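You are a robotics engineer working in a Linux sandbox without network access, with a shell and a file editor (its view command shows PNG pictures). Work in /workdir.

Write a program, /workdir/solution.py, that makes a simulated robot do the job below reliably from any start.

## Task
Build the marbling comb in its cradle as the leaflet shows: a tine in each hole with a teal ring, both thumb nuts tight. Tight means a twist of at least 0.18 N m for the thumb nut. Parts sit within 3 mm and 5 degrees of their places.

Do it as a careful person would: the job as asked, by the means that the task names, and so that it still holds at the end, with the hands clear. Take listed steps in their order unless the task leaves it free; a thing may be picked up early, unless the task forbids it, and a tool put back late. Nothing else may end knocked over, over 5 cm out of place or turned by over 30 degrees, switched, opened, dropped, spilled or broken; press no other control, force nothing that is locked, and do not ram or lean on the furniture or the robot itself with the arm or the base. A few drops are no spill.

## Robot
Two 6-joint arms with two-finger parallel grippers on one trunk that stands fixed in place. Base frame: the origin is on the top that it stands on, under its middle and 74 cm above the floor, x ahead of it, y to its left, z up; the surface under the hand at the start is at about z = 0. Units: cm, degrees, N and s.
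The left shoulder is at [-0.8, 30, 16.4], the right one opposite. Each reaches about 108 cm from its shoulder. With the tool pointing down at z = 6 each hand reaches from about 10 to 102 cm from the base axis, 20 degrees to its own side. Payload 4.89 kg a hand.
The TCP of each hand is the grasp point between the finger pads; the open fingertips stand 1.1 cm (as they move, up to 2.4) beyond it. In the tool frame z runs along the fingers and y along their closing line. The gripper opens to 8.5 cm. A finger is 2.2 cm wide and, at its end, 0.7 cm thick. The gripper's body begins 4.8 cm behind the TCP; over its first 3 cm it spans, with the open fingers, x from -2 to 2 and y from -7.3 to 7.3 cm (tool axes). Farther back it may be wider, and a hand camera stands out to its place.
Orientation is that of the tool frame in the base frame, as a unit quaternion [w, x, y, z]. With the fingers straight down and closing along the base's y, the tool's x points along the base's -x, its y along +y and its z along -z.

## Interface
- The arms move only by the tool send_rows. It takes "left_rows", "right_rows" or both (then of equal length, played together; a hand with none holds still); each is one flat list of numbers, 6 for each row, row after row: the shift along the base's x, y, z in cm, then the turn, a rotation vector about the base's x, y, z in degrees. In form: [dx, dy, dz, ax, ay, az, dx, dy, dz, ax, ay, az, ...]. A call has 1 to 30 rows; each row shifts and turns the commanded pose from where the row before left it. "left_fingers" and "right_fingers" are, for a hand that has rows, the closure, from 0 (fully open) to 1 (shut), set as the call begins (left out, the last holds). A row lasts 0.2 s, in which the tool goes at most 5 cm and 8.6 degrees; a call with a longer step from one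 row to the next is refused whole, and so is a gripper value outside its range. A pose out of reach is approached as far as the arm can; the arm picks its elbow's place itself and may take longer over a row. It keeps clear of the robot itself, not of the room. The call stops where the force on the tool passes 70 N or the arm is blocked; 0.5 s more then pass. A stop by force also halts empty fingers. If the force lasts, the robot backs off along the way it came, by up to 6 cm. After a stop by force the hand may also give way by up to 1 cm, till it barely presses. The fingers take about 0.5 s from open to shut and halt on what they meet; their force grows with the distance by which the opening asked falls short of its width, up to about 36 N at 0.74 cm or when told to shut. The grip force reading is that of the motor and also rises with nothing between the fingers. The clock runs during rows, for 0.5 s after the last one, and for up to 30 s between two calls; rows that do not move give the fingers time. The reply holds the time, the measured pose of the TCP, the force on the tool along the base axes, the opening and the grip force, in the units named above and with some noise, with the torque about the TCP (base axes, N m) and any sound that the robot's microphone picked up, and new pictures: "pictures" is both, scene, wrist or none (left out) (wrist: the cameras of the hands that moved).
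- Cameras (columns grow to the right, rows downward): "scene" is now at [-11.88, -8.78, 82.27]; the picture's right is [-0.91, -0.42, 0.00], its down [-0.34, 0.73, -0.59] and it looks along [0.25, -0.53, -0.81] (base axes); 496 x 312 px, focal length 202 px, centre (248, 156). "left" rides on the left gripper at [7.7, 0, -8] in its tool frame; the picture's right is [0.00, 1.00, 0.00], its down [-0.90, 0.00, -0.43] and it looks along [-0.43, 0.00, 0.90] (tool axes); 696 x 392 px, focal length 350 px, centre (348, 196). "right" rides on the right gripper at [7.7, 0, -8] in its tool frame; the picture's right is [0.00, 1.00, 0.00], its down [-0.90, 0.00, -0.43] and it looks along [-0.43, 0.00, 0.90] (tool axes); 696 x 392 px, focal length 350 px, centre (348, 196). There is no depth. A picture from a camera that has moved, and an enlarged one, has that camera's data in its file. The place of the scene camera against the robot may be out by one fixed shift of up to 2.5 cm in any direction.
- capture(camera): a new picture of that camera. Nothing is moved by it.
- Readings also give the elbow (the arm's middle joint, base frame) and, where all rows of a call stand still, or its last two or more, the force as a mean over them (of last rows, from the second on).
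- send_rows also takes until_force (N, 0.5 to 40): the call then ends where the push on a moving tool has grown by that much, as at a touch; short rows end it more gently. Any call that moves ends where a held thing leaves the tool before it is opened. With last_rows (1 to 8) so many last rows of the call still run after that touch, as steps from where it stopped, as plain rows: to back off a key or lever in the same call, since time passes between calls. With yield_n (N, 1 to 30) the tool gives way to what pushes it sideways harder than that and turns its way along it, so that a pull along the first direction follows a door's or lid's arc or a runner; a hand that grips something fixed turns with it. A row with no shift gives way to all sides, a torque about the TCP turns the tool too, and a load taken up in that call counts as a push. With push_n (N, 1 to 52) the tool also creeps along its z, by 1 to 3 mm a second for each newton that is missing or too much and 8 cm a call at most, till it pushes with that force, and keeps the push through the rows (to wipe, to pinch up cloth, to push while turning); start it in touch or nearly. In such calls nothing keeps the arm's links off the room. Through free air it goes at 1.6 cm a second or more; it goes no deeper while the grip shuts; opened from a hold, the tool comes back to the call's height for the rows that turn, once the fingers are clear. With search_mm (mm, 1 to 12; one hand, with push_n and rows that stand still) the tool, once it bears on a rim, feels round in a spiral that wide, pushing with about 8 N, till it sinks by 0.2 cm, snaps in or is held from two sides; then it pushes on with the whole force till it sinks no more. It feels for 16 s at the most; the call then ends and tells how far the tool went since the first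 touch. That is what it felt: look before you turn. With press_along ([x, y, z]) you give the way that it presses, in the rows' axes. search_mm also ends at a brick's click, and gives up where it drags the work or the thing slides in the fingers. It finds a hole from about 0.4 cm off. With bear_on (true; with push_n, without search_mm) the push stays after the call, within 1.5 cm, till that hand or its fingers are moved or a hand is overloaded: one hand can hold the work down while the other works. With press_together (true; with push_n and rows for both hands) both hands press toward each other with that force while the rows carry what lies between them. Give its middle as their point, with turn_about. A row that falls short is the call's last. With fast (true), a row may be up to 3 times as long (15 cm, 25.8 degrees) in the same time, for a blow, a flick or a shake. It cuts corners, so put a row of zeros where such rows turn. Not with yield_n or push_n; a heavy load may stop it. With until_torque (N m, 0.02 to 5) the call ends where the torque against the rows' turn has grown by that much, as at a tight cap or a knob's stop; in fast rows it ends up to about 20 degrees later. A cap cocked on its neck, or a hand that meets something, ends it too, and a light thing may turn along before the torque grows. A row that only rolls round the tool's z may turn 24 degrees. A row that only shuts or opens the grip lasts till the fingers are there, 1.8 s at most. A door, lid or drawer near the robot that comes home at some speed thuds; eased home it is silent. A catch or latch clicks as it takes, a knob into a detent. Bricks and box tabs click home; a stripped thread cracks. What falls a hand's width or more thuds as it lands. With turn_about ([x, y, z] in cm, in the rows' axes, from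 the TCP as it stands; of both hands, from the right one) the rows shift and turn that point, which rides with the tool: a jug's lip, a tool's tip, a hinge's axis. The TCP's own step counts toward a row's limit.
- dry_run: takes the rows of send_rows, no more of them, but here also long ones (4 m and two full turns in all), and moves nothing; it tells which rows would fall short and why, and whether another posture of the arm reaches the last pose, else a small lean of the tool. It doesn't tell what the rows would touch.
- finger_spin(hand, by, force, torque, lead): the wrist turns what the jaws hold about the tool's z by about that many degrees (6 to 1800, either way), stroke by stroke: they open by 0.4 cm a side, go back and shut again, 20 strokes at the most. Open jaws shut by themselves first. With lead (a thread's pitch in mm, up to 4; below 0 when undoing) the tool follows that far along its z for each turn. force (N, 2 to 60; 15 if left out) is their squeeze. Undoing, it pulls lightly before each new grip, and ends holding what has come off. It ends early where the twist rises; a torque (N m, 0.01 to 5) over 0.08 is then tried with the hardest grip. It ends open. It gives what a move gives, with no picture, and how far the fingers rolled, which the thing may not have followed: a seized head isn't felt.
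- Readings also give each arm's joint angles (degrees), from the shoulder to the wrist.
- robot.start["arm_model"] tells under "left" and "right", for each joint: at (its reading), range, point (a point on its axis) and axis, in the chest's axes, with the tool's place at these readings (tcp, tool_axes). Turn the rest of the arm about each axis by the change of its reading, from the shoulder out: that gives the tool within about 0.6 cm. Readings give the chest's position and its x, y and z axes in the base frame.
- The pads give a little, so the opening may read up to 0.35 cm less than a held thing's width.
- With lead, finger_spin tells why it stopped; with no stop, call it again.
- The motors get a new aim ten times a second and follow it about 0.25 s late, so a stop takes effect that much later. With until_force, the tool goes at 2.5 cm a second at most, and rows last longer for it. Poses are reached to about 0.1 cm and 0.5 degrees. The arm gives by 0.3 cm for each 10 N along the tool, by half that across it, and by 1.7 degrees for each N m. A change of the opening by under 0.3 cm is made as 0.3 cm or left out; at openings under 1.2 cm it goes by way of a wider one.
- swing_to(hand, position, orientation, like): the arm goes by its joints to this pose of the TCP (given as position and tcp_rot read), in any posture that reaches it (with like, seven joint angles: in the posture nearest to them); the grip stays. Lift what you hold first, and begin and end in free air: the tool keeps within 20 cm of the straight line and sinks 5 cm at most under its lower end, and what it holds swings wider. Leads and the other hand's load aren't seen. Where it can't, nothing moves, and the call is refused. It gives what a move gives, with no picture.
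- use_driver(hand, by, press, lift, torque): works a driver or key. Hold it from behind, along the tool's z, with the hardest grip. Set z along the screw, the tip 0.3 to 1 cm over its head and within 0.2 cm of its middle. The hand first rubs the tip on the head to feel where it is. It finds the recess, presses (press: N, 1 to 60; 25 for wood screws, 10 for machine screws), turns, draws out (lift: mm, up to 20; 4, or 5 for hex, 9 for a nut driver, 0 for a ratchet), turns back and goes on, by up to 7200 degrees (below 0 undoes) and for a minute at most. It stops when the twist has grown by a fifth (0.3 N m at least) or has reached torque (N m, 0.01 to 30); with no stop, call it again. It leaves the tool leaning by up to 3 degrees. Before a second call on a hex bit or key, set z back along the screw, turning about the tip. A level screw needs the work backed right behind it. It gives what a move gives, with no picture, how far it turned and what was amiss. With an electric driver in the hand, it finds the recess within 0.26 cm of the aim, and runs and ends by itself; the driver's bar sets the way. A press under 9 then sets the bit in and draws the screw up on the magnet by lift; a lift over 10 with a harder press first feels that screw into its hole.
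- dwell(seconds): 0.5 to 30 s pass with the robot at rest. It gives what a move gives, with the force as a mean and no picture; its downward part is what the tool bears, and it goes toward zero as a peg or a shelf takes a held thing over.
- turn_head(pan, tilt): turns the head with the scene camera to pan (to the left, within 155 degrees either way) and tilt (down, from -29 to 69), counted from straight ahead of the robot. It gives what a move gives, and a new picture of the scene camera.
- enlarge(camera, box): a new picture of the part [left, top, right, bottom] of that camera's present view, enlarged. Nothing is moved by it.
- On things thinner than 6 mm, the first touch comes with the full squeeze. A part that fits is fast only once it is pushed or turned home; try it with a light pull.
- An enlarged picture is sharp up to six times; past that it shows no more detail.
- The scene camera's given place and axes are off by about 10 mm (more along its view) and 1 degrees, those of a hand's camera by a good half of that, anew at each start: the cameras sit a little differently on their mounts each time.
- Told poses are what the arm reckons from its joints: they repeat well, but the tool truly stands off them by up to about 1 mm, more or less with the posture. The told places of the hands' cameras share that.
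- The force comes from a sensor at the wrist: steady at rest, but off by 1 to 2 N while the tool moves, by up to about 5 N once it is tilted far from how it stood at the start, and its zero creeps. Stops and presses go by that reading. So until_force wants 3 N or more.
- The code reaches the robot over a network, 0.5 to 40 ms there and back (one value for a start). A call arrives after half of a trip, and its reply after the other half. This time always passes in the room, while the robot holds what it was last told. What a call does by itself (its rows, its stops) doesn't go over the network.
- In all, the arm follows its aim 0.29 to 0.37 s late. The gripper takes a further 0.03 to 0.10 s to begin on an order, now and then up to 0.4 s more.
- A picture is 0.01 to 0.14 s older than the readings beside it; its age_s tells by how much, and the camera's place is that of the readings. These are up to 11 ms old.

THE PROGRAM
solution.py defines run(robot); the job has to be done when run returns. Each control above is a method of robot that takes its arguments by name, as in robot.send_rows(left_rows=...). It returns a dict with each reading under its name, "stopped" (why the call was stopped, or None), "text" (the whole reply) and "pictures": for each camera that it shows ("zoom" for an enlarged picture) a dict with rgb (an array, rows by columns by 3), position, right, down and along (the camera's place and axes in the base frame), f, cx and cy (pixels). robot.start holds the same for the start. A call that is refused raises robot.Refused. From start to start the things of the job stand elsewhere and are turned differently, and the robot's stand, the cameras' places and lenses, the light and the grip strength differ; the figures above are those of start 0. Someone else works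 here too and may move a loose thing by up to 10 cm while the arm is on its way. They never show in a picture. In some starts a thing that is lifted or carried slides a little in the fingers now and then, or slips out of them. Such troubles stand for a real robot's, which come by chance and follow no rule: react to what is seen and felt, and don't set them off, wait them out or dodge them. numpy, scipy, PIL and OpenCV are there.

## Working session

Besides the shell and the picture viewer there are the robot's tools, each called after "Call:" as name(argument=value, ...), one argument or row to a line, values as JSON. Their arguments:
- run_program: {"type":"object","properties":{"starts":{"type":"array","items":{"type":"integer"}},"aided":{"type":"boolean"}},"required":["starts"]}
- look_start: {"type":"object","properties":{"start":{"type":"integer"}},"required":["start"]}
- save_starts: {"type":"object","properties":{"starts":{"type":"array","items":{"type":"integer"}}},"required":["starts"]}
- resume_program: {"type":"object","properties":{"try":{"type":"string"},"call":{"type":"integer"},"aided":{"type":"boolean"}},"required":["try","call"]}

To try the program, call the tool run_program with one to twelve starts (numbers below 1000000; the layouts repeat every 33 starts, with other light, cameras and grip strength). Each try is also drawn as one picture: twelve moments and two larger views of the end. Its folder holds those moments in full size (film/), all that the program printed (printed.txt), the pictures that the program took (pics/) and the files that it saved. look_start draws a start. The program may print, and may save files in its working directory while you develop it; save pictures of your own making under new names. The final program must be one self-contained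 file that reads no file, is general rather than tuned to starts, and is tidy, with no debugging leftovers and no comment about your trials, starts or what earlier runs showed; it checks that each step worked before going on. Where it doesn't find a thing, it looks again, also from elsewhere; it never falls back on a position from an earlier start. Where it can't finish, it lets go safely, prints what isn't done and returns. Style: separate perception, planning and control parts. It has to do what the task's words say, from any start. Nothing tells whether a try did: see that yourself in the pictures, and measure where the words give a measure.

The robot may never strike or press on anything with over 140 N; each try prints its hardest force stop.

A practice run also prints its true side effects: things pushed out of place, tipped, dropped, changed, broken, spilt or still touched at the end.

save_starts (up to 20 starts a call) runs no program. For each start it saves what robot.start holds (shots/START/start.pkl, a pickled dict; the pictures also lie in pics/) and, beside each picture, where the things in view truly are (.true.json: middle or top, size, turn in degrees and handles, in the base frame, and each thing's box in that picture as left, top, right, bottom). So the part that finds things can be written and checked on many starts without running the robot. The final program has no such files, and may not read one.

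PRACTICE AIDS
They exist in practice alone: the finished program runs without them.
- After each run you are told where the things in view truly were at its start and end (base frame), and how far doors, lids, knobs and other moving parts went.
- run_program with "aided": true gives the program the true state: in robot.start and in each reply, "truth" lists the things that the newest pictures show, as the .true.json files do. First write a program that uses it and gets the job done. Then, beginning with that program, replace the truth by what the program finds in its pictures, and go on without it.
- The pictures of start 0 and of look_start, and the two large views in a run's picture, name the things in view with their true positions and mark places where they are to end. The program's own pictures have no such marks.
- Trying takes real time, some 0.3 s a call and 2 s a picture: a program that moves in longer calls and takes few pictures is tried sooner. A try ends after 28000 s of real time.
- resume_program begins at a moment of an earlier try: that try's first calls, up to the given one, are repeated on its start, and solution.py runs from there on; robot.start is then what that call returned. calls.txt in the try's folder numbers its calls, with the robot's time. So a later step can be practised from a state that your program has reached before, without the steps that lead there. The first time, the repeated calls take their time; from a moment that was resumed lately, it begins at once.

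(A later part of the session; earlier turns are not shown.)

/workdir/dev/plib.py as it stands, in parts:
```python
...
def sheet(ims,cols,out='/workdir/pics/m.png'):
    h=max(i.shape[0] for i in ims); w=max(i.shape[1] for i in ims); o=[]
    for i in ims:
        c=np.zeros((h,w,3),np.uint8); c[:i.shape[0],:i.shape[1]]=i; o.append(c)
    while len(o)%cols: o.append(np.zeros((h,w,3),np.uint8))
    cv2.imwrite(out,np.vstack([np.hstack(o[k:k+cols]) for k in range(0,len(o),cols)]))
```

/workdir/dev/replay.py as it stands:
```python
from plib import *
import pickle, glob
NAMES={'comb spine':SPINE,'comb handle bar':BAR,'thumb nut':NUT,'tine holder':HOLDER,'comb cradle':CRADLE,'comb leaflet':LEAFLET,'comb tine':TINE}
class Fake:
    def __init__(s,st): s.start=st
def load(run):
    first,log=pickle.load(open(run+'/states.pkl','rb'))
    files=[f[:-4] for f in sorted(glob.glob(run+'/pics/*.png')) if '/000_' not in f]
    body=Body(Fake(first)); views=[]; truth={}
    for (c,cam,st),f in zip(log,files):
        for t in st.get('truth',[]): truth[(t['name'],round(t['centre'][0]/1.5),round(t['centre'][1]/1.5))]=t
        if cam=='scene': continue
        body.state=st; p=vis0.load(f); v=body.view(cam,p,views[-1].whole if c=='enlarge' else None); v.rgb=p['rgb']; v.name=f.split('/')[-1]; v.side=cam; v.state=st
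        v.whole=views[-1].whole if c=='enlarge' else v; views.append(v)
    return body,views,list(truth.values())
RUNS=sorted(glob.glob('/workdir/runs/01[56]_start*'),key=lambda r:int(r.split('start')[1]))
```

```bash
cd /workdir/runs/025_start7; grep -n "##" trace.txt | cut -d: -f2- | cut -c1-170 | sed -n '1,400p' | awk 'NR>95' | head -150
```

```text
##    held 0.95 0.81 [ 0.03  0.01 -0.01 -0.04 -0.04  0.01]
##    base 0.99 0.79 [ 0.   -0.01 -0.01 -0.   -0.05 -0.01]
##    lowered 0 0 -0.02 [-0.2 -0.3  0.1]
##    base 0.99 0.8 [-0.03 -0.11  0.04  0.06  0.01  0.12]
##    tine? 1.0 1.0 0.45
## 340 carry tine right 1.4 [ 29.8 -67.1   0.4] [ 21.4 -37.5   1.4]
##    confirm tine holder 1.0 0.95 [-0.02 -0.01 -0.    0.   -0.   -0.04]
##    base 1.0 0.95 [-0.03 -0.01 -0.05 -0.04 -0.03  0.01]
##    tine? 0.94 0.99 0.39
##    confirm tine holder 0.99 0.94 [-0.01  0.02 -0.   -0.   -0.    0.03]
##    base 0.99 0.94 [-0.   -0.   -0.01 -0.1  -0.06  0.05]
##    tine? 1.0 0.99 0.33
##    held 0.96 0.83 [-0.07  0.03  0.01  1.23  0.31 -0.5 ]
##    held 0.97 0.83 [ 0.02 -0.01 -0.02 -0.08  0.07  0.04]
##    base 0.99 0.73 [ 0.04 -0.09  0.06 -0.06 -0.18  0.14]
##    held 0.96 0.83 [-0.01  0.01 -0.01  0.04  0.06 -0.01]
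##    base 0.98 0.71 [ 0.01 -0.04  0.02 -0.01 -0.05  0.02]
##    lowered 0 0 -0.01 [-0.6  0.4  0.3]
##    base 1.0 0.78 [ 0.02 -0.13  0.03 -0.12  0.08  0.19]
##    tine? 0.94 0.99 0.42
## 372 carry handle bar right 4.0 [ 12.5 -70.7   0. ] [ 20.5 -36.    7.2]
##    confirm handle bar 1.0 0.68 [ 0.08 -0.13 -0.   -0.   -0.    0.03]
##    confirm handle bar 1.0 0.64 [-0.16  0.2  -0.   -0.   -0.    0.04]
##    held 0.82 0.24 [-0.13  0.23  0.09 -0.44 -0.18  0.51]
##    held 0.95 0.23 [-0.1  -0.26  0.09  0.42  0.02 -0.58]
##    base 0.0 0.0 [0. 0. 0. 0. 0. 0.]
##    held 0.78 0.23 [ 0.03 -0.02  0.01  0.02  0.1   0.13]
##    lowered 0 0 2.38 [-1.   0.8  1.2]
##    held 0.81 0.23 [ 0.01 -0.02 -0.01  0.15 -0.01 -0.  ]
##    lowered 0 0 2.37 [-0.9  1.1  0.8]
##    held 0.8 0.25 [ 0.39  0.01 -0.34 -0.86  0.05  0.82]
##    held 0.79 0.24 [ 0.17  0.03 -0.19 -0.45 -0.08  0.32]
##    held 0.79 0.24 [-0.31 -0.01  0.31  0.82  0.07 -0.6 ]
##    lowered 0.16 0 -0.02 [-2.   0.   4.3]
##    base 0.0 0.0 [-0.07 -0.04  0.01  0.01 -0.04  0.08]
##    seated 0.94 0.69 [ 0.02 -0.39 -0.1   0.09  0.07  0.18] 0.4
## 451 carry thumb nut left 1.3 [ 37.7 -23.2   0. ] [ 20.4 -46.4   9. ]
##    confirm thumb nut 1.0 0.94 [-0.07 -0.04  0.   -0.    0.   -0.  ]
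##    confirm thumb nut 0.95 0.95 [-0.01 -0.    0.   -0.    0.    0.  ]
##    held 1.0 0.88 [-0.11  0.01  0.04 -0.47 -1.21  0.19]
##    held 0.97 0.88 [ 0.1   0.03 -0.04 -0.15  0.12  0.05]
##    base 0.89 0.1 [ 0.16 -0.09  0.02 -0.03 -0.05 -0.01]
##    held 1.0 0.82 [-0.08  0.01  0.02 -0.06 -0.44  0.03]
##    base 0.89 0.11 [ 0.02  0.01  0.05  0.01 -0.04  0.06]
##    lowered 0 0 -0.01 [0.4 2.2 3.9]
##    base 1.0 0.15 [ 0.14 -0.11 -0.04  0.01  0.01  0.08]
##    seated 0.93 0.94 [-0.01  0.02  0.05 -0.17  0.1   0.  ] 0.05
## 495 screw right 60.0 6.6
##    nut 0.98 [ 0.19 -0.04  0.03  0.06 -0.16 -0.  ]
##    stroke 60 False free [-1.2  0.3  0.5] 0.24 shut [-3.4  1.5  0.8] 0.23 end [-2.6  3.8  4.4] -0.1 -0.038
##    stroke 60 False free [-1.2  1.2  0.1] 0.28 shut [-2.9  2.8  1.2] 0.2 end [-1.5  1.2  0.6] -0.03 -0.009
##    stroke 60 False free [-0.9  0.7  0.2] 0.24 shut [-1.5  1.9  1. ] 0.23 end [-2.4 -0.1  1. ] -0.05 -0.047
##    stroke 60 False free [-1.1  0.4  0.6] 0.24 shut [-1.4  0.7  0.8] 0.21 end [-2.9  0.4  4.9] -0.02 -0.007
##    stroke 60 False free [-1.   0.6  0.5] 0.22 shut [-1.9  1.3  0.8] 0.2 end [ 0.   2.6 -0.1] -0.12 -0.083
##    stroke 60 False free [-1.3  0.6  0.1] 0.28 shut [0.3 3.3 1. ] 0.24 end [1.7 2.7 3.9] -0.04 -0.003
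##    stroke 60 False free [-0.7  0.8  0.6] 0.22 shut [-1.4  1.   1.1] 0.18 end [-2.2  1.1  1.4] -0.07 -0.05
##    stroke 60 False free [-0.8  0.5  0.4] 0.23 shut [-1.2  0.2  0.7] 0.24 end [ 0.  -1.7  0.4] -0.02 -0.045
##    stroke 60 False free [-1.2  0.5  0.2] 0.26 shut [-1.2  0.2  0.7] 0.22 end [-0.3 -0.7  0.7] -0.02 -0.03
##    stroke 60 False free [-1.6  1.1  1.1] 0.3 shut [-1.4  1.4  0.9] 0.28 end [-0.6 -1.6  0.5] -0.01 -0.032
##    stroke 60 False free [-0.5  0.8 -0.6] 0.21 shut [0.3 0.2 0.4] 0.22 end [-0.6  0.8  0.3] -0.01 0.003
##    stroke 60 False free [-1.   0.5  0.5] 0.23 shut [-3.   1.7  1.1] 0.17 end [0.4 2.2 0.3] -0.11 -0.08
##    stroke 60 False free [-0.7  0.8  0.7] 0.24 shut [-1.4  1.1  1. ] 0.22 end [ 0.8  2.8 -0.1] -0.09 -0.052
##    stroke 60 False free [-0.2  0.  -0.4] 0.13 shut [-2.6  2.4  0.9] 0.18 end [-2.6  0.5  1.4] 0.0 0.013
##    stroke 60 False free [-0.7  0.4  0.4] 0.21 shut [-2.6  1.7  0.8] 0.23 end [-0.3  0.6  0.5] -0.09 -0.081
##    stroke 60 False free [-1.   1.2  0.2] 0.28 shut [-2.4  2.   1.5] 0.2 end [-1.7  0.3  0.4] -0.09 -0.083
##    stroke 60 False free [-1.5  0.2  0.7] 0.28 shut [-2.7  2.8  1.3] 0.18 end [-0.7 -0.4  4.6] 0.04 0.036
##    stroke 60 False free [-0.7  0.5  0.8] 0.22 shut [-2.3  0.9  0.9] 0.22 end [ 0.   1.1 -0.1] -0.06 -0.044
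##    stroke 60 False free [-1.4  0.6  0.2] 0.27 shut [-1.8  0.7  0.8] 0.29 end [-0.3 -1.3 -0.9] 0.01 -0.009
##    stroke 60 False free [-0.8 -0.4  0. ] 0.19 shut [-1.   1.3  0.6] 0.19 end [ 1.2 -2.3  0.5] -0.02 -0.056
##    stroke 60 False free [-1.   0.5  0.1] 0.22 shut [-1.2  0.8  0.5] 0.23 end [-0.6 -2.6  0.6] -0.05 -0.087
##    stroke 60 False free [-0.3  0.8 -0.1] 0.17 shut [-2.5  1.3  0.8] 0.16 end [-1.4 -0.3  0.6] -0.06 -0.061
##    stroke 61 False free [-0.7  0.5  0.3] 0.21 shut [-2.1  0.6  0.3] 0.26 end [ 0.5 -0.4  0.5] -0.16 -0.167
##    stroke 60 False free [0.1 0.4 1.1] 0.12 shut [-1.3  0.5  0.8] 0.19 end [ 0.3 -1.1  0.4] 0.03 0.013
##    stroke 60 False free [-0.7  0.7  0.5] 0.21 shut [-2.8  1.7  1. ] 0.19 end [-1.9  1.   0.5] 0.05 0.069
##    stroke 60 False free [-0.4  0.5 -0.1] 0.18 shut [-2.3  1.9  1. ] 0.2 end [-1.2  1.   0. ] -0.02 -0.003
##    stroke 60 False free [-1.3  1.2  0.4] 0.3 shut [-2.6  2.4  0.9] 0.23 end [ 0.1 -2.   0.3] -0.04 -0.07
##    stroke 60 False free [-1.6  0.2  0.4] 0.28 shut [-1.3  0.9  0.6] 0.24 end [-0.7  0.3 -0.1] 0.0 0.006
##    stroke 60 False free [-1.1  0.8  0.1] 0.25 shut [-1.5  0.9  0.8] 0.24 end [-2.  -1.4  0.7] -0.04 -0.056
##    stroke 60 False free [-0.4  0.3  0. ] 0.17 shut [-2.7  2.1  1.2] 0.19 end [ 1.  -2.7 -0.2] -0.04 -0.082
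##    stroke 60 False free [-1.4  0.5  0.3] 0.27 shut [-2.   2.3  0.8] 0.24 end [ 0.3  3.4 -0.3] 0.03 0.079
##    stroke 51 False free [-1.1  0.7  0. ] 0.25 shut [-2.   1.6  0.4] 0.28 end [-1.   4.1  0.5] 0.04 0.102
## 856 carry thumb nut right 0.7 [ 30.  -26.9  -0. ] [ 20.6 -25.6   9. ]
##    confirm thumb nut 0.95 1.0 [-0.    0.03  0.    0.   -0.    0.  ]
##    confirm thumb nut 0.91 1.0 [-0.05 -0.03  0.   -0.    0.    0.  ]
##    held 0.87 0.86 [-0.04  0.12 -0.01  0.18 -1.86  0.  ]
##    held 0.84 0.84 [-0.01  0.03 -0.01 -0.03 -0.97 -0.  ]
##    base 0.66 0.42 [-0.18 -0.1   0.04 -0.04  0.06  0.14]
##    held 0.86 0.86 [-0.02 -0.03 -0.01 -0.3  -0.35 -0.02]
##    base 0.8 0.47 [-0.03 -0.01  0.01 -0.01  0.   -0.  ]
##    lowered 0 0 0.56 [-0.9  0.1 -0.5]
##    held 0.85 0.86 [-0.01 -0.   -0.01 -0.15 -0.22 -0.01]
##    base 0.93 0.49 [-0.    0.01 -0.01  0.03  0.   -0.02]
##    lowered 0 0 0.59 [ 0.   0.6 -0.6]
##    held 0.84 0.85 [ 0.01  0.01 -0.01  0.   -0.05  0.  ]
##    base 0.88 0.46 [ 0.02 -0.03  0.    0.05  0.   -0.03]
##    lowered 0.16 0 -0.07 [-0.6  1.5 -0.9]
##    base 0.91 0.48 [-0.19 -0.08 -0.    0.04  0.05  0.18]
##    seated 0.9 1.0 [-0.05 -0.03 -0.07 -0.1  -0.11 -0.  ] 0.1
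## 912 screw left 210.0 1.8
##    nut 0.98 [-0.05  0.03  0.1  -0.03  0.05 -0.  ]
##    stroke 210 False free [0.  0.5 0. ] -0.01 shut [ 0.   0.1 -0.2] 0.01 end [-1.2 -0.4  0.7] 0.01 0.007
##    stroke 210 False free [-0.4  0.7  0.1] -0.03 shut [-0.9  1.   0.1] -0.02 end [-1.8 -0.4  0.2] 0.0 -0.004
##    stroke 210 False free [ 0.2 -0.1  0.3] 0.0 shut [ 0.  -0.4  0.8] 0.0 end [-3.3  3.   2.1] 0.02 0.02
##    stroke 210 False free [-1.2  0.5 -0.2] 0.02 shut [-1.5 -0.1  0. ] 0.01 end [-1.3  0.2  1.1] 0.02 0.018
##    stroke 210 False free [-0.7  0.2 -0.4] -0.01 shut [-0.8 -0.4  0.7] 0.01 end [-0.8  0.5  1.2] 0.02 0.019
##    stroke 210 False free [-0.3  0.4  0.2] 0.01 shut [-0.5  0.6  0. ] 0.0 end [-3.8  2.3  2.6] 0.01 0.007
##    stroke 210 False free [-0.8  0.4 -1.3] 0.01 shut [-0.9  0.6 -0.6] 0.01 end [-0.6 -0.2  0.8] 0.03 0.029
##    stroke 210 False free [-0.4  0.2  0.1] 0.0 shut [-1.7  0.2  0.2] 0.01 end [-0.5 -0.3  1.4] 0.02 0.019
##    stroke 210 False free [-0.4 -0.3 -0.1] 0.02 shut [-0.2 -0.1  1. ] 0.0 end [-1.  -0.2  1.4] -0.01 -0.012
##    stroke 18 False free [-0.4  0.5 -0.3] 0.0 shut [-0.6 -0.8  0. ] 0.01 end [-0.1  0.1  0.6] 0.03 0.03
## 1127 screw left 210.0 1.8
##    nut 0.96 [-0.02  0.03  0.11 -0.05  0.02  0.  ]
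##    stroke 210 False free [-0.3 -0.2 -0.2] 0.02 shut [-1.   0.6  0.3] 0.0 end [-0.9  0.6  0.7] 0.14 0.139
##    stroke 4 True free [-0.8 -0.1 -0.2] 0.03 shut [-0.2 -0.1 -0.2] 0.03 end [-0.4 -0.4  0. ] -0.08 -0.079
## 1181 screw right 60.0 6.6
##    nut 0.97 [ 0.12  0.05  0.05  0.02 -0.08 -0.  ]
##    stroke 60 False free [-0.9  0.5  0. ] 0.23 shut [-0.8  0.4 -0.2] 0.21 end [ 1.3 -2.9 -0.8] 0.03 -0.015
##    stroke 60 False free [-0.8  1.2  0. ] 0.23 shut [-0.4  0.9  0.5] 0.19 end [ 0.4 -2.9 -0.7] 0.08 0.036
##    stroke 60 False free [-1.4  0.7 -0.6] 0.28 shut [-1.4  0.7 -0.3] 0.27 end [ 2.4 -0.4 -1.5] -0.07 -0.079
##    stroke 60 False free [-0.4  1.  -0.2] 0.19 shut [-0.5  0.8 -0.5] 0.22 end [-0.5 -3.3 -0.3] -0.06 -0.108
##    stroke 60 False free [-1.1  0.5 -0.4] 0.25 shut [-1.4  0.3  0.1] 0.31 end [ 1.  -2.7 -1.1] 0.0 -0.042
##    stroke 59 False free [-0.6  0.7 -0.9] 0.19 shut [ 0.3  0.3 -0.4] 0.2 end [ 3.1 -2.8 -0.6] 0.21 0.161
##    stroke 27 True free [-0.3  0.8  0.1] 0.15 shut [-0.7  0.8  0.9] 0.19 end [-0.1  0.3  0.3] 0.07 0.074
## 1277 screw left 210.0 1.8
##    nut 1.0 [ 0.02  0.06  0.11 -0.06  0.02 -0.  ]
##    stroke 0 True free [-0.8 -0.8  0. ] 0.04 shut [ 0.4 -1.   0.9] 0.1 end [-1.2  0.1 -0.6] -0.01 -0.01
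## END 1301.8 cpu 50
```

```bash
cd /workdir/dev; cat > t15.py <<'E'
from replay import *
b,views,truth=load('/workdir/runs/025_start7')
sel=[v for v in views if 372<v.state['time']<500 or 870<v.state['time']<912]
print([(v.name,v.state['time']) for v in sel])
ims=[]
for v in sel:
    im=cv2.resize(v.rgb[...,::-1],(464,261)).copy(); cv2.putText(im,v.name+' %.0f'%v.state['time'],(3,15),0,.5,(0,0,255)); ims.append(im)
sheet(ims[:24],4)
E
python3 t15.py
```

```text
[('320_right', 372.4), ('322_right', 374.2), ('330_right', 383.5), ('333_right', 388.6), ('337_right', 392.3), ('346_right', 403.5), ('356_right', 413.2), ('360_right', 417.6), ('364_right', 422.0), ('372_right', 436.0), ('381_left', 450.8), ('383_left', 452.5), ('390_left', 461.9), ('391_zoom', 461.9), ('394_left', 465.4), ('395_zoom', 465.4), ('399_left', 468.3), ('400_zoom', 468.3), ('408_left', 478.8), ('415_right', 494.9), ('416_zoom', 494.9), ('665_right', 872.5), ('666_zoom', 872.5), ('675_right', 882.3), ('676_zoom', 882.3), ('683_right', 890.2), ('684_zoom', 890.2), ('689_right', 898.1)]
```

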